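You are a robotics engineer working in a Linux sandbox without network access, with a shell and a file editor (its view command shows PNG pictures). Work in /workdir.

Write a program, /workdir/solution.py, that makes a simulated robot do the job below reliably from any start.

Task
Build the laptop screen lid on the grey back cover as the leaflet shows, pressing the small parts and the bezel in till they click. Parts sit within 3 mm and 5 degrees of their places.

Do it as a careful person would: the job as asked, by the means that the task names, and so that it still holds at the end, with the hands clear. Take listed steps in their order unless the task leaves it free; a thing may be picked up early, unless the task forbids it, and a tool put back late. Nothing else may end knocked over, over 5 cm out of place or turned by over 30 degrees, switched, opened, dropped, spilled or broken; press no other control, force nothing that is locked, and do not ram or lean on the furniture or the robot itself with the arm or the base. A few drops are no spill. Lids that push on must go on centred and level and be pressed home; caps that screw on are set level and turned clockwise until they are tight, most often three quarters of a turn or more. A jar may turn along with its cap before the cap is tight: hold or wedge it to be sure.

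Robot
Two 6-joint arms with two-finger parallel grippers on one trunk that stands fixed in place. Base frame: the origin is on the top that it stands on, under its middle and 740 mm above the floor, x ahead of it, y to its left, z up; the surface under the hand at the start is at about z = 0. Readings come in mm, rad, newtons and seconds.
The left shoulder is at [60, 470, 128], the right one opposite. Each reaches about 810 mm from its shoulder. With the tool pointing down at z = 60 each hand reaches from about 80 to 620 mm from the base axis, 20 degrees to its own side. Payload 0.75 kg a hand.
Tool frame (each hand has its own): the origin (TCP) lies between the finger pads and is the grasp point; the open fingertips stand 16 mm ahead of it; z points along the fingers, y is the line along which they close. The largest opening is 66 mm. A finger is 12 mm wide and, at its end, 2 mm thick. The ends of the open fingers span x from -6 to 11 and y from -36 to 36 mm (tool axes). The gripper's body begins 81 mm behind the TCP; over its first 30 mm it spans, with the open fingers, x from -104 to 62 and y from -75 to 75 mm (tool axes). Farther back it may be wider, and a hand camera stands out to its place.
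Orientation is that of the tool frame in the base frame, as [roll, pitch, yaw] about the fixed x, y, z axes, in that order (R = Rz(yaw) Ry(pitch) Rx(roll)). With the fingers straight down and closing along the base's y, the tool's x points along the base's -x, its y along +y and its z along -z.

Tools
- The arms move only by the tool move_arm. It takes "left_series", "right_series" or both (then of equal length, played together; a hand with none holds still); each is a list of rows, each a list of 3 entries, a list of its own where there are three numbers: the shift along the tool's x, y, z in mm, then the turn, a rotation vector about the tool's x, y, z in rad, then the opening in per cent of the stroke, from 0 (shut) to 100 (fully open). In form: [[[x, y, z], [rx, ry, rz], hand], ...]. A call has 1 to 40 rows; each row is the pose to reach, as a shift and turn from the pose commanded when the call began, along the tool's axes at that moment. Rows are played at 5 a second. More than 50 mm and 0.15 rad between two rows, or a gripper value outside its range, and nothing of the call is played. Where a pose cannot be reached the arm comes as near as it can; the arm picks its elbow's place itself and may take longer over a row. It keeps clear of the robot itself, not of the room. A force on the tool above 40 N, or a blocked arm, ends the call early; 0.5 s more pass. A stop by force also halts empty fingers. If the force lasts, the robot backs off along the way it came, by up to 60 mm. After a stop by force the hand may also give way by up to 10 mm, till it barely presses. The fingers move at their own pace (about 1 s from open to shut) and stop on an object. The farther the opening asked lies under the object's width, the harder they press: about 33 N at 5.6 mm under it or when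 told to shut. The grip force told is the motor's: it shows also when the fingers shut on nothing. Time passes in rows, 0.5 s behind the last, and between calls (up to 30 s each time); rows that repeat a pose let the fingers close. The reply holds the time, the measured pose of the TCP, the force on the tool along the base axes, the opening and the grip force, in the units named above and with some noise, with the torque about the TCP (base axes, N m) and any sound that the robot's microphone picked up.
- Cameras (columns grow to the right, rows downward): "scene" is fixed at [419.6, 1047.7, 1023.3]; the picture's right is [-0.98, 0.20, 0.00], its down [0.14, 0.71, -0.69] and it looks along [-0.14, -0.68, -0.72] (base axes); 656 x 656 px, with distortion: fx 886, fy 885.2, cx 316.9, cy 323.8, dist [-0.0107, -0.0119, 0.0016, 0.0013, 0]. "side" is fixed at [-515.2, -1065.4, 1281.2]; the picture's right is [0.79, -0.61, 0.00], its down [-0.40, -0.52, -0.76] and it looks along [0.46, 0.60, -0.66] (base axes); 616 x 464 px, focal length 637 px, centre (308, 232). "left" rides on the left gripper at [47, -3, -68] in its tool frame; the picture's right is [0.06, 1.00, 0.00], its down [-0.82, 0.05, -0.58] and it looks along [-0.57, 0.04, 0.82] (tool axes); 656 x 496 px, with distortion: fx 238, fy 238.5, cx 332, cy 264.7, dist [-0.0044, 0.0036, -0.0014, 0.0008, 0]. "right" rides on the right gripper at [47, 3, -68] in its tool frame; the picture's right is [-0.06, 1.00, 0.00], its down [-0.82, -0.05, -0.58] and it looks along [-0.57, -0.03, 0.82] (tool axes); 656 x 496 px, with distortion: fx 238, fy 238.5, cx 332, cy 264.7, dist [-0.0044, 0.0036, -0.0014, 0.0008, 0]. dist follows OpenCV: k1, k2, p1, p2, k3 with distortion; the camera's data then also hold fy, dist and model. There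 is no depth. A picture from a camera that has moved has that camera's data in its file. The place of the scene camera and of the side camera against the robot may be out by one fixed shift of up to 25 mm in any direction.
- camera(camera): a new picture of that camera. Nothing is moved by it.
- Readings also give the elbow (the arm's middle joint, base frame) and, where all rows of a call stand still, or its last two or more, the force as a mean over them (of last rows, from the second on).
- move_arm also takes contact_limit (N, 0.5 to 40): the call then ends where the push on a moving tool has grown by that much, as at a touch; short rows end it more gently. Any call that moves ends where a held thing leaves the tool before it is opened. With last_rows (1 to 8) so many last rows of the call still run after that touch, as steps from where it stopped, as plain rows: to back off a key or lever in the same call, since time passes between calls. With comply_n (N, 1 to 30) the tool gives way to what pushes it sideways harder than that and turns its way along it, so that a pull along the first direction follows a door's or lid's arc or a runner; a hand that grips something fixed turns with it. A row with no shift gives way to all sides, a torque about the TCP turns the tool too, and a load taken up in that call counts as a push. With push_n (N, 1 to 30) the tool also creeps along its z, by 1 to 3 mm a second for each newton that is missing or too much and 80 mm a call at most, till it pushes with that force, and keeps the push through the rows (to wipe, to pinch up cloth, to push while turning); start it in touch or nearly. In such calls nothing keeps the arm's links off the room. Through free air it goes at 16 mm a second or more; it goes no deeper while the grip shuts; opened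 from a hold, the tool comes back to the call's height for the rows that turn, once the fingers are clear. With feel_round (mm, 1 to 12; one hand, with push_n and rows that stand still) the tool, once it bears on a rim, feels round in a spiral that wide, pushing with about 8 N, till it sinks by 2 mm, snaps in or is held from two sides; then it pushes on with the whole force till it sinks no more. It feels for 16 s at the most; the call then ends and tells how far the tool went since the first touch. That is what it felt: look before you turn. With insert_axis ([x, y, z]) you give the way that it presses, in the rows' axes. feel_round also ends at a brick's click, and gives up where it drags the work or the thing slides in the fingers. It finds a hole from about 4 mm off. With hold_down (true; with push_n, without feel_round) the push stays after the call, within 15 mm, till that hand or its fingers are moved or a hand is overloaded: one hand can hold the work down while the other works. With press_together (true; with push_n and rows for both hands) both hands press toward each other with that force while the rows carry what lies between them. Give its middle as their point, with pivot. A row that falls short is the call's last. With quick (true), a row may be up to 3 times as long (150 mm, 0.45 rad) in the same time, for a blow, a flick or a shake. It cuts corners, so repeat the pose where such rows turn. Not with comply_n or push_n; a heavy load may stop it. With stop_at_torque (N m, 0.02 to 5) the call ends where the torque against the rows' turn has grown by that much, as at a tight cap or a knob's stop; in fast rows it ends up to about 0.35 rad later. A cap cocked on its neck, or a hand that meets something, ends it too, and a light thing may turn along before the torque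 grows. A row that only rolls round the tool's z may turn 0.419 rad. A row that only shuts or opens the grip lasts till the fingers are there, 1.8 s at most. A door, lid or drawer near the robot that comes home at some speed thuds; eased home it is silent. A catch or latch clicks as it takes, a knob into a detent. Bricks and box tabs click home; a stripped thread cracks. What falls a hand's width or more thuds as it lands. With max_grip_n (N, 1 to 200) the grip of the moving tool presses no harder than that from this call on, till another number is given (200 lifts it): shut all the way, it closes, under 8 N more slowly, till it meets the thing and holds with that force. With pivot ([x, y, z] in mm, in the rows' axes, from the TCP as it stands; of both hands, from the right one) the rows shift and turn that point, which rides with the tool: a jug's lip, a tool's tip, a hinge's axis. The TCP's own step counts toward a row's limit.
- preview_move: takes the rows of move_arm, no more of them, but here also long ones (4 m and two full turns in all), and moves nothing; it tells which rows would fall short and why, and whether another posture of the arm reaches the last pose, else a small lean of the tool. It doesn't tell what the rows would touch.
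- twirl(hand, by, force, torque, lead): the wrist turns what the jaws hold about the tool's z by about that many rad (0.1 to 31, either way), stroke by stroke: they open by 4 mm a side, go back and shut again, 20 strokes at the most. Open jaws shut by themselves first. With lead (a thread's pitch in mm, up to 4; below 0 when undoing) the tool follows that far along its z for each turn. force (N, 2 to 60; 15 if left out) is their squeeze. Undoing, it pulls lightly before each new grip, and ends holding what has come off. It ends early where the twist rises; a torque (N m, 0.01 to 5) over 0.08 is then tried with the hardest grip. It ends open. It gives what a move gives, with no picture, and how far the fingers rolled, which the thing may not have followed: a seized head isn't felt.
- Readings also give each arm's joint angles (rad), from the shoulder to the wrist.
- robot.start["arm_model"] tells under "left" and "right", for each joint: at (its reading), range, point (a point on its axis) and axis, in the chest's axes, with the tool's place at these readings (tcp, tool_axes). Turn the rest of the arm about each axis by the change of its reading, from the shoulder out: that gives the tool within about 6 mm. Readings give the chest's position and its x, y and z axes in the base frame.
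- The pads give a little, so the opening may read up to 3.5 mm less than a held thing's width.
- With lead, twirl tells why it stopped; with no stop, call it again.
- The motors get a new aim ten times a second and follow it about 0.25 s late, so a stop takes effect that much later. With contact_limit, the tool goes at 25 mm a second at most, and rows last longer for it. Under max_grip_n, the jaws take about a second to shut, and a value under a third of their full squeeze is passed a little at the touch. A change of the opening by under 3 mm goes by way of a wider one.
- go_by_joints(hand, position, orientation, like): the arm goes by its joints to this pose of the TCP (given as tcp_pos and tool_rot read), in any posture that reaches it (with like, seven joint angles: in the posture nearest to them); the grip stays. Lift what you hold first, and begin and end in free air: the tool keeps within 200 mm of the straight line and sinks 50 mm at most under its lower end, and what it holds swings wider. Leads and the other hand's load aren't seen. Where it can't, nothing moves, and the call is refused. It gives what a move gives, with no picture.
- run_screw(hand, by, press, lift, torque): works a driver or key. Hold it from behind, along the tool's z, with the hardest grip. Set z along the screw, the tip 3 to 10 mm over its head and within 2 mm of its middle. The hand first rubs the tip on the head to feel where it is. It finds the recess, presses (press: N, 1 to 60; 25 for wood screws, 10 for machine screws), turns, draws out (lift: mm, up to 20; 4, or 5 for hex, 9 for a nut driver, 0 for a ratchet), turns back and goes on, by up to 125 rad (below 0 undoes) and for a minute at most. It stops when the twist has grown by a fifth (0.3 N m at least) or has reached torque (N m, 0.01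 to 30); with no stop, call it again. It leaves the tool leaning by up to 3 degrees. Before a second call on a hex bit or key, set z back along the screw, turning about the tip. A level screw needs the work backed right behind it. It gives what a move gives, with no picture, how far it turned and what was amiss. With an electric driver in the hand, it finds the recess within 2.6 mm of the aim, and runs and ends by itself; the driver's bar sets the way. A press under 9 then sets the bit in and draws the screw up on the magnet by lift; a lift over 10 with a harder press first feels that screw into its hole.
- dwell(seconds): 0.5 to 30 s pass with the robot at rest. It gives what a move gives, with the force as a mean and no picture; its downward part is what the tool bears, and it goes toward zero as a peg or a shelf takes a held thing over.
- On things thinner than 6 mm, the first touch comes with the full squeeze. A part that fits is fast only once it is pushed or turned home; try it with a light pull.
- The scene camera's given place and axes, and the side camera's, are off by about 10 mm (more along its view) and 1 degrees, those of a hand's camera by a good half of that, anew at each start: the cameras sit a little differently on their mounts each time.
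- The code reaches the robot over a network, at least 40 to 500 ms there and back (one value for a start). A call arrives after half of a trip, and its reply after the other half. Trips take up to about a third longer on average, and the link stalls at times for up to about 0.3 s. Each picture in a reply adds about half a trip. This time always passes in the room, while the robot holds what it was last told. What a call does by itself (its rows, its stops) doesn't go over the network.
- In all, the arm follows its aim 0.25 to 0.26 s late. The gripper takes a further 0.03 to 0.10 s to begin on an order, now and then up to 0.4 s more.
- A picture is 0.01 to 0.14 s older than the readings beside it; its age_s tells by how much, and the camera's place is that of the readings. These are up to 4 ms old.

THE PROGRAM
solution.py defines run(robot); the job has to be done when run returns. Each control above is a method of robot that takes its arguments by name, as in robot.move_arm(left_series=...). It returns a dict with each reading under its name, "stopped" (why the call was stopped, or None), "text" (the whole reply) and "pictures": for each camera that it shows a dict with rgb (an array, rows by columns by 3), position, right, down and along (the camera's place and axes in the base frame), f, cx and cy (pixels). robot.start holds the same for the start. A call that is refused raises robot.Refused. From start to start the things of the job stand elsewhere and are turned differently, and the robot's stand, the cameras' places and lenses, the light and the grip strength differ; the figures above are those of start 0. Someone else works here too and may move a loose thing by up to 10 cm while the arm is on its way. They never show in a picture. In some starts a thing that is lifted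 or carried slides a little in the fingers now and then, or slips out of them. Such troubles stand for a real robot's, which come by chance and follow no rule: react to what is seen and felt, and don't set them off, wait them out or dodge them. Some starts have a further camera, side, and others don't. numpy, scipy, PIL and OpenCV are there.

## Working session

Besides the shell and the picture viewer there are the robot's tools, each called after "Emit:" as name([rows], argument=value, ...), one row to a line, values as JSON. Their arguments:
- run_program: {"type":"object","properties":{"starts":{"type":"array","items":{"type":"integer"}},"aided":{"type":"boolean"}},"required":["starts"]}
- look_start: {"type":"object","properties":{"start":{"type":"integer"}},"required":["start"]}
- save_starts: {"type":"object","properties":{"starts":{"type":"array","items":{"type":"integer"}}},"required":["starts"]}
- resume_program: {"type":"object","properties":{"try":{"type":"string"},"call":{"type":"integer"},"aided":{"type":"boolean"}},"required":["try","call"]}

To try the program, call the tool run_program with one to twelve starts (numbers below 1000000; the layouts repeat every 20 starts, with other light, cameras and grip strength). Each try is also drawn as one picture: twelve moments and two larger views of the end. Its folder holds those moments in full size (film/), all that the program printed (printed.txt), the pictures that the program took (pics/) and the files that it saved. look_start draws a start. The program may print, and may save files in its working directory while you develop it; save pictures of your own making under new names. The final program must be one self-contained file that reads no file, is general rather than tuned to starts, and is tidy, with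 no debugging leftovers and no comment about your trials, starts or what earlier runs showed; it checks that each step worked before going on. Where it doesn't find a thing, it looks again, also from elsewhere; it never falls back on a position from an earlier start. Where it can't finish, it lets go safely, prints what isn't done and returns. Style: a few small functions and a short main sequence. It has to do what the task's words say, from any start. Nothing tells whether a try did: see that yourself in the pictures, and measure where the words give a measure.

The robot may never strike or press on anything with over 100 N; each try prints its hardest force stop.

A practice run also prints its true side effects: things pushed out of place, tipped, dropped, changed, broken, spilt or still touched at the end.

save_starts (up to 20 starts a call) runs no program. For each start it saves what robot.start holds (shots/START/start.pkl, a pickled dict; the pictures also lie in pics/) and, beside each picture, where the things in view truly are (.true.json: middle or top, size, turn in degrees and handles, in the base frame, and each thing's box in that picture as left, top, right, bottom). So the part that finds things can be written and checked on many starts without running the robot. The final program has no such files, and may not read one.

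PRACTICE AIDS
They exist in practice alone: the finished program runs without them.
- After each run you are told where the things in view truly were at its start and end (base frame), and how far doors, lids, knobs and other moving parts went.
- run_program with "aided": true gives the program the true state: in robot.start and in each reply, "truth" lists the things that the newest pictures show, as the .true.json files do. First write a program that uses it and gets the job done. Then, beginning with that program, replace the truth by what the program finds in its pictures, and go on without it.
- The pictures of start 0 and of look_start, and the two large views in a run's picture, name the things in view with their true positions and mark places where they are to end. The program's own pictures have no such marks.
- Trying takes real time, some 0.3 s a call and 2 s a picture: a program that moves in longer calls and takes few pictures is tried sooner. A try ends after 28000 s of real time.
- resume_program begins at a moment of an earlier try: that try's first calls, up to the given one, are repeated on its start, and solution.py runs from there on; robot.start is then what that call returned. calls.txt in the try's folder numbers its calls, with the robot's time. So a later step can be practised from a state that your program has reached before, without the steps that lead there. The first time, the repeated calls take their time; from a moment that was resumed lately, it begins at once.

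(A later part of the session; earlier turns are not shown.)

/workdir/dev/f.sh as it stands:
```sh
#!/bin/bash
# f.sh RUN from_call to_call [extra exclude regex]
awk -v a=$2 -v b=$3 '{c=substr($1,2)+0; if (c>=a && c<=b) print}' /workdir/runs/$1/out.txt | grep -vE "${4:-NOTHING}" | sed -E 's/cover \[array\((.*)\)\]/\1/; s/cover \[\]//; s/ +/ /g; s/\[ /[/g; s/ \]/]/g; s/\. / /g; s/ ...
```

```bash
cd /workdir; dev/f.sh 021_start4 0 2000 "travel|large|miss|see (panel|bezel)|loose|fix|see bumper|poke .* (6|10) |press" | cut -c1-135
```

```text
[0] restored 634 1158.3 1158.3
[634] pose now - then [0.4 0.5 -0.1 0 -0 0.1]
[634] pose now - then [-0.1 0 -0.1 0 0.1 -0]
[634] ===== bumper
[634] == move bumper left 0.0 grasp [0 0 3.8 0 0 90] from [477 308.5 -0.1 -0 -0 155.4] to [421.9 114 14 0 0 -2.5]
[642] at grasp [-0.2 -0 0 0.2 0.3 0.1] bias [0.2 -0.5 -0.2 0.2 0.6 -1.1]
[643] width 6.2
[645] TRUE bumper [138 322 29 0 0 158] tilt 90 [29.0, 36.0] est-true [-0.7 -0.7 -0.4] 
[647] TRUE bumper [91 125 40 0 0 0] tilt 90 [40.0, 47.0] est-true [-0.6 1.5 -1.7] 
[650] TRUE bumper [92 123 27 0 0 0] tilt 89 [27.0, 34.0] est-true [-0.5 1.3 -2.5] 
[651] TOUCH bumper [0.7 -1 1.8 0.4 -0.2 -0.3]
[657] SITS bumper 0.6 [0 0 0.7 0 0 0]
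[657] TRUE bumper [92 122 18 0 0 0] tilt 90 [18.0, 25.0] est-true [-2 4 -3.3] 
[661] poke [90 126 22] 0 [1.7 -1.8 4.8 -0.5 -0.1 -0] [-1.8, 1.5, 7.0]
[662] poke [90 126 22] 3 [1.8 -1.8 4.7 -0.5 -0.1 -0] [-2.3, 2.8, 6.1]
[664] TRUE bumper [91 122 18 0 0 0] tilt 90 [18.0, 25.0] est-true [-1 4 -3.3] 
[664] PRINT the bumper stands proud of its seat
[666] == move bumper left 1.8 grasp [0 0 3.8 0 0 -90] from [421.9 114 18.7 0 0 -2.5] to [421.9 114 14 0 0 -2.5]
[671] at grasp [-0.2 0.9 0.4 0 0.2 -0.3] bias [0.2 0.2 -0.1 -0.6 -0 0.3]
[672] width 6.2
[674] TRUE bumper [91 122 46 0 0 0] tilt 90 [46.0, 53.0] est-true [-0.8 2.3 1] 
[676] TRUE bumper [90 124 37 0 0 0] tilt 90 [37.0, 44.0] est-true [-1.2 1.9 0.6] 
[679] TRUE bumper [91 123 23 0 0 0] tilt 90 [23.0, 30.0] est-true [-0.6 2.6 0.8] 
[680] TOUCH bumper [0 0.3 4.4 0.4 0.5 0]
[686] SITS bumper 0.63 [0 0 0.7 0 0 0]
[686] TRUE bumper [91 124 15 0 0 -1] tilt 90 [15.0, 25.0] est-true [-1 2 -0.3] [1., 0]
[690] poke [90 126 22] 0 [1.3 -1.1 4 -0.3 -0.7 -0] [-2.0, 2.6, 5.4]
[691] poke [90 126 22] 3 [1.5 -1.1 3.9 -0.3 -0.7 -0] [-1.4, 3.1, 7.4]
[693] TRUE bumper [91 124 15 0 0 0] tilt 90 [15.0, 25.0] est-true [-1 2 -0.3] [1., 0]
[693] PRINT the bumper stands proud of its seat
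[693] == move bumper left 6.9 grasp [1.6 -0 5.8 0 30 180] from [421.9 114 17.9 0 0 -2.5] to [222.8 212.2 3.2 0 68 -2.5]
[698] at grasp [-0 0.2 0.4 0.4 0 -0] bias [0.1 -0 -0 -0.9 -0.3 0.2]
[699] width 15.4
[701] TRUE bumper [89 125 43 0 0 -3] tilt 80 [43.0, 54.0] est-true [1.1 0.1 1.8] 
[708] == move bumper left 0.0 grasp [0 0 3.8 0 0 -90] from [226 213.6 0 0 0 -2] to [421.9 114 14 0 0 -2.5]
[713] at grasp [-0.2 -0.3 0.3 -0.2 -0.3 0.1] bias [-0.1 -0.3 0.1 -0.8 -0.5 0.5]
[714] width 5.7
[716] TRUE bumper [-109 217 28 0 0 4] tilt 180 [28.0, 36.0] est-true [-0 0.1 -0.1] 
[718] TRUE bumper [92 127 40 0 0 0] tilt 180 [40.0, 47.0] est-true [-0.8 0.4 -0.6] 
[723] TRUE bumper [91 125 25 0 0 0] tilt 179 [25.0, 32.0] est-true [0.1 -0.4 -1] 
[724] TOUCH bumper [0.2 -0.6 3.2 0.3 0 0.2]
[730] SITS bumper 0.9 [0 0 0.7 0 0 0]
[730] TRUE bumper [90 126 15 0 0 0] tilt 180 [15.0, 22.0] est-true [0 -0 -0.3] 
[734] poke [90 126 22] 0 [0.8 0.1 1.7 -0.1 -0.1 -0.2] [-0.4, 0.1, 2.8]
[735] poke [90 126 22] 3 [0.9 -0 1.4 -0.1 -0 -0.2] [-1.4, 2.1, 8.9]
[739] TRUE bumper [90 126 15 0 0 0] tilt 180 [15.0, 22.0] est-true [0 -0 -0.3] 
[744] poke [90 126 22] 0 [1 -1.2 1.4 -0.4 -0.4 0] [-1.2, 2.4, 4.3]
[745] poke [90 126 22] 3 [1 -1.2 1.2 -0.4 -0.4 0] [-2.7, 3.4, 7.7]
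[749] TRUE bumper [90 126 15 0 0 0] tilt 180 [15.0, 22.0] est-true [0 -0 -0.3] 
[749] PRINT the bumper did not click
[749] == move bumper left 13.8 grasp [1.6 -0 5.8 0 30 180] from [421.9 114 14.7 0 0 -2.5] to [222.8 212.2 3.2 0 68 -2.5]
[762] at grasp [-0.7 0.5 -2 0.4 0.1 0.1] bias [0.3 3.4 3.5 0.6 -1.9 -2.1]
[765] PRINT the fingers did not get down beside the bumper
[766] == move bumper left 17.2 grasp [1.6 -0 5.8 0 30 180] from [422.3 113.5 14.5 0.1 0 -1.3] to [222.8 212.2 3.2 0 68 -2.5]
[779] at grasp [-1.4 0.9 -2.1 0.6 0.2 0.1] bias [-2 6 7.2 -1.2 -0.5 -1.9]
[782] PRINT the fingers did not get down beside the bumper
[783] == move bumper left 19.1 grasp [1.6 0 5.8 0 -30 0] from [422.4 113.5 14.4 0.2 0.1 -2.7] to [222.8 212.2 3.2 0 68 -2.5]
[796] at grasp [-0.2 1.1 -1.3 0.5 0.2 0] bias [0.2 6.6 7.5 -0.3 -0.8 -1.4]
[797] width 14.9
[799] SLID 0.52 0.7 [5.8 0 -0 0 0 -0]
[799] TRUE bumper [89 128 37 0 0 1] tilt 179 [37.0, 45.0] est-true [4.4 -1.1 3.9] [0., 1]
[806] == move bumper left 0.0 grasp [0 0 3.8 0 0 -90] from [223.9 215.8 0 0 0 -1.6] to [421.9 114 14 0 0 -2.5]
[815] at grasp [0.7 0 0.7 -0.1 -0.2 -0] bias [0.2 2.5 4.4 1 -0 -2.6]
[816] width 6.2
[818] TRUE bumper [-116 221 27 0 0 -1] tilt 89 [27.0, 34.0] est-true [-0.6 -0.2 0.1] [0., 1]
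[820] TRUE bumper [90 128 36 0 0 0] tilt 89 [36.0, 44.0] est-true [0.7 -0.4 0.5] [0., 1]
[828] TRUE bumper [91 126 24 0 0 0] tilt 90 [24.0, 31.0] est-true [0.2 -0.8 0.6] [0., 1]
[829] TOUCH bumper [-0.1 0.3 3.6 0.5 -0.3 -0.1]
[835] SITS bumper 0.72 [0 0 0.7 0 0 0]
[835] TRUE bumper [91 126 15 0 0 1] tilt 90 [15.0, 22.0] est-true [-1 -0 -0.3] [1., 1]
[839] poke [90 126 22] 0 [-0.1 0.3 1.6 0 -0.3 0.2] [-2.5, 2.0, 4.3]
[840] poke [90 126 22] 3 [0.2 0 1.4 0 -0.3 0.2] [-0.4, 0.8, 8.5]
[844] TRUE bumper [91 126 15 0 0 0] tilt 90 [15.0, 22.0] est-true [-1 -0 -0.3] [1., 1]
[848] poke [90 126 22] 0 [1 -0.5 1.4 0 -0.4 0.1] [-1.3, 2.0, 3.6]
[849] poke [90 126 22] 3 [1.1 -0.5 1.2 0 -0.4 0.1] [-0.1, 1.4, 8.1]
[853] TRUE bumper [91 126 15 0 0 0] tilt 90 [15.0, 22.0] est-true [-1 -0 -0.3] [1., 1]
[853] PRINT the bumper did not click
[853] == move bumper left 13.8 grasp [1.6 -0 5.8 0 30 180] from [421.9 114 14.7 0 0 -2.5] to [222.8 212.2 3.2 0 68 -2.5]
[866] at grasp [-1.4 -0.1 -2.5 0.4 0.1 0.1] bias [-2.7 5.5 3.7 -2.5 -1.5 -1.9]
[869] PRINT the fingers did not get down beside the bumper
[870] == move bumper left 16.3 grasp [1.6 -0 5.8 0 30 180] from [422 113.7 14.8 0.1 0 -2.1] to [222.8 212.2 3.2 0 68 -2.5]
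[883] at grasp [-0.1 1 -1.9 0.5 0.1 0.1] bias [-0.2 9.2 4.1 -1.9 -1.4 -0.3]
[886] PRINT the fingers did not get down beside the bumper
[887] == move bumper left 17.5 grasp [1.6 0 5.8 0 -30 0] from [421.9 113.5 14.9 0.2 0 -1.9] to [222.8 212.2 3.2 0 68 -2.5]
[897] at grasp [0 0.7 -1.5 0.6 0.1 0.4] bias [1.1 9.2 5.3 1.3 -3.2 -5.1]
[898] width 14.9
[900] SLID 0.38 0.73 [6.8 0 0 0 -0 -0]
[900] TRUE bumper [89 127 36 0 0 0] tilt 89 [36.0, 44.0] est-true [4.7 -0.4 4.1] [0., 1]
[907] == move bumper left 0.0 grasp [0 0 3.8 0 0 -90] from [224.7 216.7 0 0 0 -0.8] to [421.9 114 14 0 0 -2.5]
[917] at grasp [-0.3 -0.5 0.4 0.1 -0 -0] bias [0.7 3.2 2.9 0 -0.2 -1.7]
[918] width 5.7
[920] TRUE bumper [-115 222 27 0 0 2] tilt 0 [27.0, 35.0] est-true [-0.2 -0.7 -0.1] [0., 1]
[922] TRUE bumper [91 127 37 0 0 0] tilt 0 [37.0, 44.0] est-true [0.4 -0.5 -0.3] [0., 1]
[925] TRUE bumper [91 126 23 0 0 0] tilt 0 [23.0, 31.0] est-true [-0.2 -0.7 -0.2] [0., 1]
[926] TOUCH bumper [0 0.5 2.3 0.4 0.7 0.1]
[932] SITS bumper 0.86 [0 0 0.7 0 0 0]
[932] TRUE bumper [91 126 16 0 0 0] tilt 0 [16.0, 23.0] est-true [-1 -0 -1.3] [0., 1]
[936] TEXT heard: snap
[936] poke [90 126 22] 0 [0.9 -1 1.9 0.1 -0.4 0.1] [-3.1, 2.6, 5.8]
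[938] TRUE bumper [91 126 15 0 0 0] tilt 0 [15.0, 22.0] est-true [-1 -0 -0.3] [0., 1]
[939] END ['snap'] real 596 cpu 36
```

```bash
cd /workdir && wc -l src/*.py && cat src/90_job.py
```

```text
   15 src/00_head.py
   70 src/10_geometry.py
   45 src/25_view.py
  210 src/30_fit.py
   99 src/35_things.py
  105 src/40_kinematics.py
   49 src/42_room.py
  199 src/45_arm.py
  156 src/50_search.py
  180 src/60_bench.py
  115 src/65_survey.py
   99 src/70_plan.py
  284 src/80_handling.py
  211 src/90_job.py
 1837 total
# ---------------------------------------------------------------- the job

SEATS = {'left hinge': [(-89.3, 112, FLOOR)], 'right hinge': [(-89.3, -112, FLOOR)],
         'panel': [(3, 0, FLOOR + 3)], 'bezel': [(0, 0, FLOOR + .1)],
         **{kind: part[3] for kind, part in SMALL_PARTS.items()}}


def approach(bench, thing, goals):
    """Plans the thing's move, hovers over it and plans again with what is seen from there."""
    move = plan_move(bench, thing, goals)
    for _ in range(3):
        if not move or thing_on_top(bench, thing, move):
            break
        #> say('== move', thing.kind, move.arm.side, round(move.cost, 1), 'grasp', showp(move.grasp), 'from', showp(thing.pose), 'to', showp(move.goal))
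        bench.move, move.arm.opening = move, min(move.width + 26, WIDEST)
        bench.go(move.arm, pose(UP * HOVER) @ thing.pose @ move.grasp)
        find_again(bench, move.arm, thing)
        hovering, move = move.arm, plan_move(bench, thing, goals, [move.arm])
        if move and norm(difference(pose(UP * HOVER) @ thing.pose @ move.grasp, hovering.tips()) * [1, 1, 1, 50, 50, 50]) < 30:
            break
    return move


def set_aside(bench, thing, goals):
    move = approach(bench, thing, goals)
    if not move:
        raise Trouble(f'the {thing.kind} cannot be set aside')
    pick(bench, move)
    put_down(bench, move.goal)


def roll_over(bench, bumper):
    """Tips a bumper on to its next long side, or takes it to where that can be done. Its sides all look alike."""
    spots = [spot for s in BOTH for spot in spots_aside(bench, bumper, bench.nest.place + [-100, s * 220, 0], 50, [])]
    middle = 4 * UP
    tipping = nudge(np.array([0, 0, .7, 0, rad(68), 0]), middle)
    set_aside(bench, bumper, [(spot @ tipping, cost) for spot, cost in spots] + [(spot, cost + 15) for spot, cost in spots])
    if tilt_of(bumper.pose) > rad(45):
        bench.misfits, bench.failed = 1, []
    bumper.pose = flat(*carry(bumper.pose, middle)[:2], 0, yaw_of(bumper.pose))


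def clear_away(bench, large, points):
    """Moves the loose panel to a bare place beside the work, or shifts the bezel till the points are uncovered."""
    was = large.place
    first_place, _ = bench.covered.setdefault(large.kind, (was, large.footprint()))
    if large.kind == 'bezel':
        goals = spots_aside(bench, large, np.r_[first_place[:2], 8], 105, [(group, 12 / len(points)) for group in points])
    else:
        arm = min(bench.arms, key=lambda arm: arm.sign * sum(bezel.place[1] for bezel in bench.sightings('bezel')))
        centre = bench.nest.place + [0, arm.sign * 560, 0]
        tops = [TopView(view_from_above(bench, centre + [x, 0, 0], 300), 5, 1.5, []) for x in (-110, 90)]
        clutter = np.unique(np.vstack([top.places[top.clutter()] for top in tops]) // 15, axis=0) * 15 + 7.5
        clutter = clutter[large.gaps(clutter) > 20]
        strange = np.unique(clutter[~bench.holds_place(clutter)] // 30, axis=0) * 30
        bench.strange = np.c_[strange + [15, 15, 45], np.full(len(strange), 20)]
        goals = spots_aside(bench, large, centre, 120, [(clutter, 10)])
    set_aside(bench, large, goals)
    bench.clues.append(was)


def look_under(bench, large, kind):
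    """Moves the panel or the bezel off the ground that it has covered all along, and looks there for that kind."""
    first_place, points = bench.covered.get(large.kind, (large.place, large.footprint()))
    points = points[large.gaps(points) < 8]
    bench.covered[large.kind] = first_place, points
    if len(points) and not bench.credible(kind):
        clear_away(bench, large, points[::len(points) // 40 + 1, None])
        follow_clues(bench, kind)


def find(bench, kind):
    """The clearest sighting of a kind. If there is none it looks again, also under the panel and the bezel."""
    follow_clues(bench, kind, ORDER[len(bench.built):].count(kind))
    look_everywhere(bench, kind, .9)
    for cover_up in ('panel', 'bezel', 'bezel'):
        for large in bench.sightings(cover_up):
            look_under(bench, large, kind)
    look_everywhere(bench, kind, -.9)
    if not bench.sightings(kind):
        raise Trouble(f'no {kind} was found')
    return (bench.credible(kind) or bench.sightings(kind))[0]


def free_seats(bench, thing):
    """The (pose, cost) goals that are still open to a thing; small parts go in either way round."""
    def taken(seat, things):
        return any(other is not thing and other.kind == thing.kind and norm(other.place - seat[:3, 3]) < 25 for other in things)

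    seats = [bench.nest.pose @ pose(seat) for seat in SEATS[thing.kind]]
    return [(seat @ flat(0, 0, 0, yaw), 20 * taken(seat, bench.loose)) for seat in seats if not taken(seat, bench.built)
            for yaw in ((0, np.pi) if thing.kind in SMALL_PARTS else (0,))]


def sits_in(bench, arm, thing, goal):
    """Looks whether the thing, just let go, lies in its seat."""
    arm.grip(WIDEST)
    thing.pose = pose(UP * .7) @ goal
    views = look_at_seat(bench, arm, thing.kind)
    if thing.kind in SMALL_PARTS:  # its seat's edges are so like its own that only a much better fit elsewhere counts
        others = [body for body in bench.bodies() if body is not thing]
        score = Thing(thing.kind, thing.pose, spread_of(.8, .7, .01, .025)).measure(views[0], others, 3, (6, 3), 0).score
        thing.spread = spread_of(3, 1, .04, .25)
        thing.measure(views[0], others, 16, least=max(score + .2, .5))
    else:
        thing.spread = spread_of(2, 2.5, .02, .02)
        score = bench.measure(thing, views, 8)
    miss = difference(thing.pose, goal)
    #> say('SITS', thing.kind, round(score, 2), show(miss)); note_truth(bench, thing)
    if thing.kind == 'panel':  # it gives no click, so nothing else tells that it rests on a rib
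        return score > .4 and abs(miss[:2]).max() < 1.8 and tilt_of(thing.pose) < rad(1)
    return (score > .35 or thing.kind in SMALL_PARTS) and norm(miss[:2]) < 2.5 and miss[2] < 4.5 and abs(miss[5]) < rad(4)


def pressing_points(kind):
    """The points of a thing that are pressed, one after the other, till it clicks. The panel only lies in its place."""
    if kind in SMALL_PARTS:
        length, _, height, _ = SMALL_PARTS[kind]
        return [(0, y, height) for y in ([0, length / 4, -length / 4] if length > 20 else [0, 0])]
    return {'panel': [], 'bezel': [(-86, 0, 9), (89, 30, 9), (0, 137, 9), (0, -137, 9)]}.get(kind, [(0, 0, 1.7)] * 2)


def press_home(bench, move):
    """Checks that the thing lies in its seat, and presses on it till it has clicked."""
    thing, goal, points = move.thing, move.goal, pressing_points(move.thing.kind)
    bench.astray, bench.misfits = thing.kind, bench.misfits + 1
    height = thing.place[2] - goal[2, 3]
    if not sits_in(bench, move.arm, thing, goal):
        if not bench.clicked():
            raise Trouble(f'the {thing.kind} does not sit in its seat')
        if thing.kind in SMALL_PARTS:
            square_up(bench, thing, goal)
    for point in points:
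        if bench.clicked() and height < PROUD:
            break
        height = press_on(bench, carry(goal, point), SEATINGS[thing.kind].pokes)
        #> note_truth(bench, thing)
        if height > PROUD:
            thing.pose = pose(UP * height) @ goal
            bench.sounds.clear()
            raise Trouble(f'the {thing.kind} stands proud of its seat')
    if points and 'snap' not in bench.sounds:
        raise Trouble(f'the {thing.kind} did not click')
    thing.pose = goal
    bench.loose = [other for other in bench.loose if other is not thing]
    bench.built.append(thing)


def put_in(bench, move):
    pick(bench, move)
    touch_down(bench, move.goal)
    let_go(bench)
    press_home(bench, move)


def work_on(bench, kind):
    """One step toward fitting a thing of that kind: clears the way, hands it across, or fits it."""
    for move in bench.failed[-1:]:
        if bench.clicked() and move.thing.kind == kind and norm(move.thing.place - move.goal[:3, 3]) < 12:
            return press_home(bench, move)
    bench.sounds.clear()
    for large in bench.sightings(*LARGE):
        if large.kind != kind and bench.nest.gaps(large.points(200)).min() < 15:
            return clear_away(bench, large, [bench.nest.points()])
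    thing = find(bench, kind)
    if kind == 'bumper' and bench.misfits > 1:  # it may have toppled
        return roll_over(bench, thing)
    move = approach(bench, thing, free_seats(bench, thing))
    large = thing_on_top(bench, thing, move)
    if large:
        clear_away(bench, large, [thing.points()])
    elif move:
        put_in(bench, move)
    else:
        between_arms = np.r_[bench.nest.place[0] - 170, 0, 0]
        set_aside(bench, thing, spots_aside(bench, thing, between_arms, 70, []))


def fit(bench, kind):
    """Fits one thing of that kind, starting afresh after each trouble. Tells whether it is in."""
    count, bench.astray, bench.failed, bench.misfits = len(bench.built), None, [], 0
    for _ in range(15):
        attempt(bench, work_on, kind)
        if len(bench.built) > count:
            return True
    return False


def withdraw(bench):
    for arm in bench.arms:
        bench.park(arm)


def run(robot):
    #> robot = Logged(robot)
    bench = Bench(robot)
    #> DBG.bench = bench
    try:
        #> if not restore(bench): \
        get_to_know(bench)
        for kind in ORDER[len(bench.built):]:
            #> say('=====', kind); checkpoint(bench)
            if not fit(bench, kind):
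                break
        attempt(bench, withdraw)
    except (Trouble, robot.Refused) as trouble:
        print(trouble)
    #> except Exception as e: say(traceback.format_exc()); print('CRASH', repr(e))
    if len(bench.built) < len(ORDER):
        print('not fitted:', ', '.join(ORDER[len(bench.built):]))
    #> finish(bench)
```

```bash
cd /workdir && cat src/80_handling.py
```

```text
# ---------------------------------------------------------------- picking, putting and pressing

# How a kind is put in: the height over its seat where it first touches, the forces with which it is
# pressed in the grip, one after the other till it snaps, and those for the shut fingertips if it has not.
Seating = collections.namedtuple('Seating', 'touch forces pokes')
SEATINGS = collections.defaultdict(lambda: Seating(1.5, (2,), (0, 3, 6, 10)), {
    'left hinge': Seating(6, (1.5,), (0, 3, 6, 10)), 'right hinge': Seating(6, (1.5,), (0, 3, 6, 10)),
    'panel': Seating(2.5, (3,), ()), 'bezel': Seating(2, (3,), (3, 7, 10, 13)),
    'cap': Seating(5.5, (2, 4), (0, 2, 4, 7)), 'bumper': Seating(4.2, (3,), (0, 3, 6, 10))})
GRASP_TOLERANCE = np.array([1, 1, .7, .02, .02, .02])
LINE_UP = 6.  # how far over its first touch a thing is lined up
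PROUD = 3.  # a thing that stays so far over its seat rests on something else


class Hold:
    """A thing between the fingers of an arm."""

    def __init__(self, move):
        self.arm, self.thing, self.grasp, self.width, self.origin = move.arm, move.thing, move.grasp, move.width, move.thing.pose
        grip = inv(self.arm.tips()) @ self.origin
        # the closing fingers centre the thing and square it up
        held = grip @ move.grasp
        squaring = np.cross(held[:3, 1], [0, 1, 0]) * (self.thing.kind not in LARGE)
        self.grip = nudge(np.r_[0, -held[1, 3], 0, squaring], held[:3, 3]) @ grip

    def follow(self):
        self.thing.pose = self.arm.tips() @ self.grip

    def is_empty(self):
        return self.arm.width < max(self.width - 3.5, .35)

    def check(self):
        if self.is_empty() or self.arm.width > self.width + 2.5:
            raise Trouble(f'the {self.thing.kind} is not in the fingers as it should be')

    def fit(self, bench, views, give, tries):
        """The score and the grip that the views show, if the thing may have moved by so much along the tips' axes."""
        self.follow()
        tips = self.arm.tips()
        axes = np.kron(np.eye(2), tips[:3, :3]) * give
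        self.thing.spread = spread_of(.05, .05, .001, .001)
        self.thing.loosen(axes @ axes.T, tips[:3, 3])
        return bench.measure(self.thing, views, tries), inv(tips) @ self.thing.pose

    def measure(self, bench, views, may_have_slid=True):
        """Sees in the views how the thing sits in the fingers now."""
        self.check()
        if self.thing.kind in SMALL_PARTS:  # too small to tell its tilt
            give, slide = [.8, .3, .15, .003, .003, .012], [4, .3, .15, .003, .003, .012]
        elif self.thing.kind in LARGE:
            give, slide = [1.5, .5, .5, .03, .03, .012], [6, 1, 2, .08, .1, .025]
        else:
            give, slide = [1, .3, .3, .012, .03, .015], [3, .5, 1, .03, .1, .03]
        score, grip = self.fit(bench, views, give, 3)
        if self.thing.kind in SMALL_PARTS and bench.is_over_lid(self.thing.place):
            score, grip = score + .1, self.grip  # the lid's edges behind it would draw it aside
        if may_have_slid and score < .6:
            slid_score, slid_grip = self.fit(bench, views, slide, 12)
            grip = slid_grip if slid_score > max(score + .17, .5) else grip
            #> grip is slid_grip and say('SLID', round(score, 2), round(slid_score, 2), show(difference(grip, self.grip)))
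        self.grip = grip
        self.follow()
        #> note_truth(bench, self.thing)


def leeway(bench, thing, across):
    """How far off a thing at rest may be from where it was seen."""
    if thing.kind in LARGE:
        return spread_of(across, .5, .006, .02)
    return spread_of(across * .6, .7, .02, .05) if bench.is_over_lid(thing.place) else spread_of(across, .2, .004, .05)


def find_again(bench, arm, thing):
    """Finds the thing from where the hand hovers now. It may have been moved since it was last seen."""
    view, before = bench.look(arm), thing.pose
    bench.check_large(view)
    bench.notice([view])
    recognised, thing.spread = thing.pose is not before, leeway(bench, thing, 4)
    least = .3 if thing.kind in SMALL_PARTS and bench.is_over_lid(thing.place) else .5
    if thing in bench.loose and thing.measure(view, bench.bodies(), 6).score < least and not recognised:
        bench.forget(thing)
    if thing not in bench.loose:
        raise Trouble(f'the {thing.kind} is not where it was seen')


def close_on(bench, move):
    """Brings the open fingers exactly beside the thing and shuts them."""
    arm, tips = move.arm, move.thing.pose @ move.grasp
    arm.settle(tips, GRASP_TOLERANCE, 6)
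    #> say('at grasp', show(difference(tips, arm.tips())), 'bias', arm.bias * 1e3)
    if not arm.settle(tips, 2.3 * GRASP_TOLERANCE, 3):
        raise Trouble(f'the fingers did not get down beside the {move.thing.kind}')
    bench.hold = Hold(move)
    arm.grip(0)
    #> say('width', arm.width)
    bench.hold.check()


def pick(bench, move):
    """Grips the thing that the hand hovers over, and lifts it."""
    arm, thing, snaps = move.arm, move.thing, bench.sounds.count('snap')
    bench.move, arm.opening = move, min(move.width + 2 * ROOM, WIDEST)
    arm.glide(pose(UP * 3) @ thing.pose @ move.grasp, .3)
    arm.settle(thing.pose @ move.grasp, 2 * GRASP_TOLERANCE, 3)
    thing.spread = leeway(bench, thing, 2)
    if thing.measure(bench.look(arm), bench.bodies(), 3).score < .25:
        bench.forget(thing)
        raise Trouble(f'the {thing.kind} is no longer between the fingers')
    close_on(bench, move)
    if bench.sounds.count('snap') > snaps:
        raise Trouble(f'the {thing.kind} clicked in as it was gripped')
    arm.glide(pose(UP * 28) @ arm.tips(), .2)
    bench.hold.measure(bench, [bench.look(arm)])


def carry_over(bench, goal, height):
    hold = bench.hold
    bench.travel(hold.arm, pose(UP * height) @ goal @ inv(hold.grip), .45 if hold.thing.kind in LARGE else .8)
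    hold.check()


def let_go(bench):
    """Takes the push off, opens the fingers a little and lifts them clear."""
    arm = bench.hold.arm
    arm.relax()
    bench.hold.follow()
    arm.grip(arm.width + 12)
    bench.hold = None
    arm.glide(pose(UP * 32) @ arm.tips(), .3)


def lower(bench, goal, forces):
    """Lets the held thing down, and presses harder and harder till it snaps. Tells by how much it misses the goal."""
    hold = bench.hold
    depth = (hold.arm.tips() @ hold.grip @ hold.grasp)[2, 3] - (goal @ hold.grasp)[2, 3]
    for force in forces:
        hold.arm.press(max(depth, 0), force)
        #> say('press', force, show(difference(hold.arm.tips() @ hold.grip, goal)), hold.arm.reply[hold.arm.side + '_force'], hold.arm.width)
        depth = 0
        if bench.clicked():
            break
    hold.follow()
    return difference(hold.thing.pose, goal)


def put_down(bench, goal):
    """Sets the held thing down anywhere on the bench."""
    hold = bench.hold
    carry_over(bench, goal, 25)
    hold.arm.glide(pose(UP * 7) @ goal @ inv(hold.grip), .25)
    lower(bench, goal, (0, 2))
    let_go(bench)
    hold.thing.spread = spread_of(3, 3, .03, .03)
    if hold.thing.kind in LARGE:
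        bench.check_large(bench.look(hold.arm))


def side_view_pose(bench, arm):
    """A pose from which the free hand sees its own end of the lid: from straight above, if the other leaves it room."""
    for yaw, lean, eye in ((90, 15, (0, 145, 165)), (90, 25, (0, 205, 155)), (-90, -25, (0, 265, 155))):
        turn = rot_z(arm.sign * rad(yaw)) @ rot_y(rad(lean))
        tips = bench.nest.pose @ pose(np.multiply(eye, (1, arm.sign, 1)) - turn @ arm.mount[:3, 3], turn)
        if arm.reaches(tips) and bench.clearance(arm, [arm.joints_for(tips)]) > 20:
            break
    #> say('side view', yaw, lean, arm.reaches(tips), round(bench.clearance(arm, [arm.joints_for(tips)])))
    return tips


def look_at_seat(bench, arm, kind):
    """Views of a thing at its seat. A large one, which hides much of the lid, is also seen from the other hand."""
    return [bench.look(arm, kind != 'panel')] + ([bench.look(bench.other(arm), True)] if kind in LARGE else [])


def line_up(bench, goal):
    """Brings the held thing just over its seat, by nudging and looking in turn."""
    hold, kind = bench.hold, bench.hold.thing.kind
    arm, touch = hold.arm, pose(UP * SEATINGS[kind].touch) @ goal
    tolerance = np.array([.7, .7, 2, .014, .014, .005] if kind in LARGE else [.7, .7, 2.3, .03, .03, .02])
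    hold.measure(bench, look_at_seat(bench, arm, kind), kind != 'cap')  # a black cap does not show against the bezel
    if not arm.reaches(goal @ inv(hold.grip)):
        raise Trouble(f'the {kind} has turned in the fingers')
    arm.glide(pose(UP * (LINE_UP + 1)) @ touch @ inv(hold.grip), .3)
    for number in range(6):
        arm.settle(touch, .8 * tolerance, 6, LINE_UP, hold.grip)
        views = look_at_seat(bench, arm, kind)
        if kind not in SMALL_PARTS:  # so near its seat, a small part's edges can't be told from the seat's
            hold.measure(bench, views, False)
        #> say('miss', show(difference(touch, hold.thing.pose))); kind in SMALL_PARTS and note_truth(bench, hold.thing)
        if arm.settle(touch, tolerance * (1.1 + number / 5), 0, LINE_UP, hold.grip):
            return
    raise Trouble(f'the {kind} could not be lined up')


def touch_down(bench, goal):
    """Sets the held thing in its seat. If it lands beside it or stays high, it is lifted and lined up anew."""
    hold, kind = bench.hold, bench.hold.thing.kind
    for number in range(4):
        carry_over(bench, goal, 25)
        if kind in LARGE and number == 0:
            helper = bench.other(hold.arm)
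            helper.opening = WIDEST
            bench.travel(helper, side_view_pose(bench, helper))
        line_up(bench, goal)
        miss = lower(bench, goal, (0,))
        #> say('TOUCH', kind, show(miss))
        centred = abs(miss[:2]).max() < (1.2 if kind in SMALL_PARTS else 1.6) + .2 * number
        if centred and not bench.clicked():
            miss = lower(bench, goal, SEATINGS[kind].forces)
        if bench.clicked() or (centred and miss[2] < 1.5 * PROUD + number):
            return
        hold.arm.glide(pose(UP * 3) @ hold.arm.tips(), .2)
        if bench.clicked():
            lower(bench, goal, (0,))
            return
    raise Trouble(f'the {kind} does not go into its seat')


def square_up(bench, thing, goal):
    """Turns a part that has clicked in askew straight, by shutting the fingers on it."""
    thing.pose = goal
    move = plan_move(bench, thing, [(goal, 0)])
    move.arm.opening = min(move.width + 3 * ROOM, WIDEST)
    bench.go(move.arm, pose(UP * 15) @ goal @ move.grasp)
    bench.look(move.arm)
    close_on(bench, move)
    let_go(bench)


def press_on(bench, point, forces):
    """Presses on a point of a part with the shut fingertips, harder and harder till it is down and has clicked.

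    Tells how far over the point the tips stayed. A loose part that does not go down at a light push is not forced.
    """
    options = []
    for arm, yaw, lean in itertools.product(bench.arms, np.arange(4) * np.pi / 2, (0, .2, -.2, .4, -.4)):
        tips = pose(point, bench.nest.pose[:3, :3] @ rot_z(yaw) @ rot_y(lean)) @ pose((-5 * np.sign(lean), 0, 0))
        cost = reach_cost(arm, tips) + 5 * abs(lean) + norm(arm.joints_for(tips) - arm.joints) / 2
        options.append((cost + crowding_cost(bench, arm, tips, 0, bench.scenery), arm, tips))
    _, arm, tips = min(options, key=lambda option: option[0])
    arm.opening = 0
    bench.go(arm, pose(UP * 18) @ tips)
    bench.look(arm)
    arm.settle(tips, [1, 1, 3, .04, .04, .06], 6, 10)
    depth = arm.tips()[2, 3] - tips[2, 3]
    for force in forces:
        arm.press(max(depth, 0), force)
        #> say('poke', carry(inv(bench.nest.pose), point), force, show(difference(arm.tips(), tips)), arm.reply[arm.side + '_force'])
        depth, height = 0, arm.tips()[2, 3] - tips[2, 3]
        if height < PROUD if bench.clicked() else height > PROUD and force > forces[0]:
            break
    arm.relax()
    arm.glide(pose(UP * 28) @ arm.tips())
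    return height


def back_off(bench):
    """After a trouble: takes the hands up from the work, and puts back what they still hold."""
    hold = bench.hold
    bench.failed, bench.move = bench.failed + [bench.move] * bool(bench.move), None
    if hold:
        hold.follow()
        if hold.is_empty():
            bench.forget(hold.thing)
            bench.hold, bench.astray = None, hold.thing.kind
        elif bench.clicked() or norm(hold.thing.place - hold.origin[:3, 3]) < 8:
            let_go(bench)
    for arm in bench.arms:
        if arm.tips()[2, 3] < 40:
            arm.glide(pose(UP * 35) @ arm.tips(), .3)
        if not arm.in_step:
            arm.resync()
    if bench.hold:
        put_down(bench, hold.origin)


def attempt(bench, action, *arguments):
    """Carries out an action, and backs off if it runs into trouble. Tells whether it went through."""
    for number in range(5):
        try:
            back_off(bench) if number else action(bench, *arguments)
            return number == 0
        except Trouble as trouble:
            print(trouble)
    raise Trouble('the hands cannot be got clear')
```

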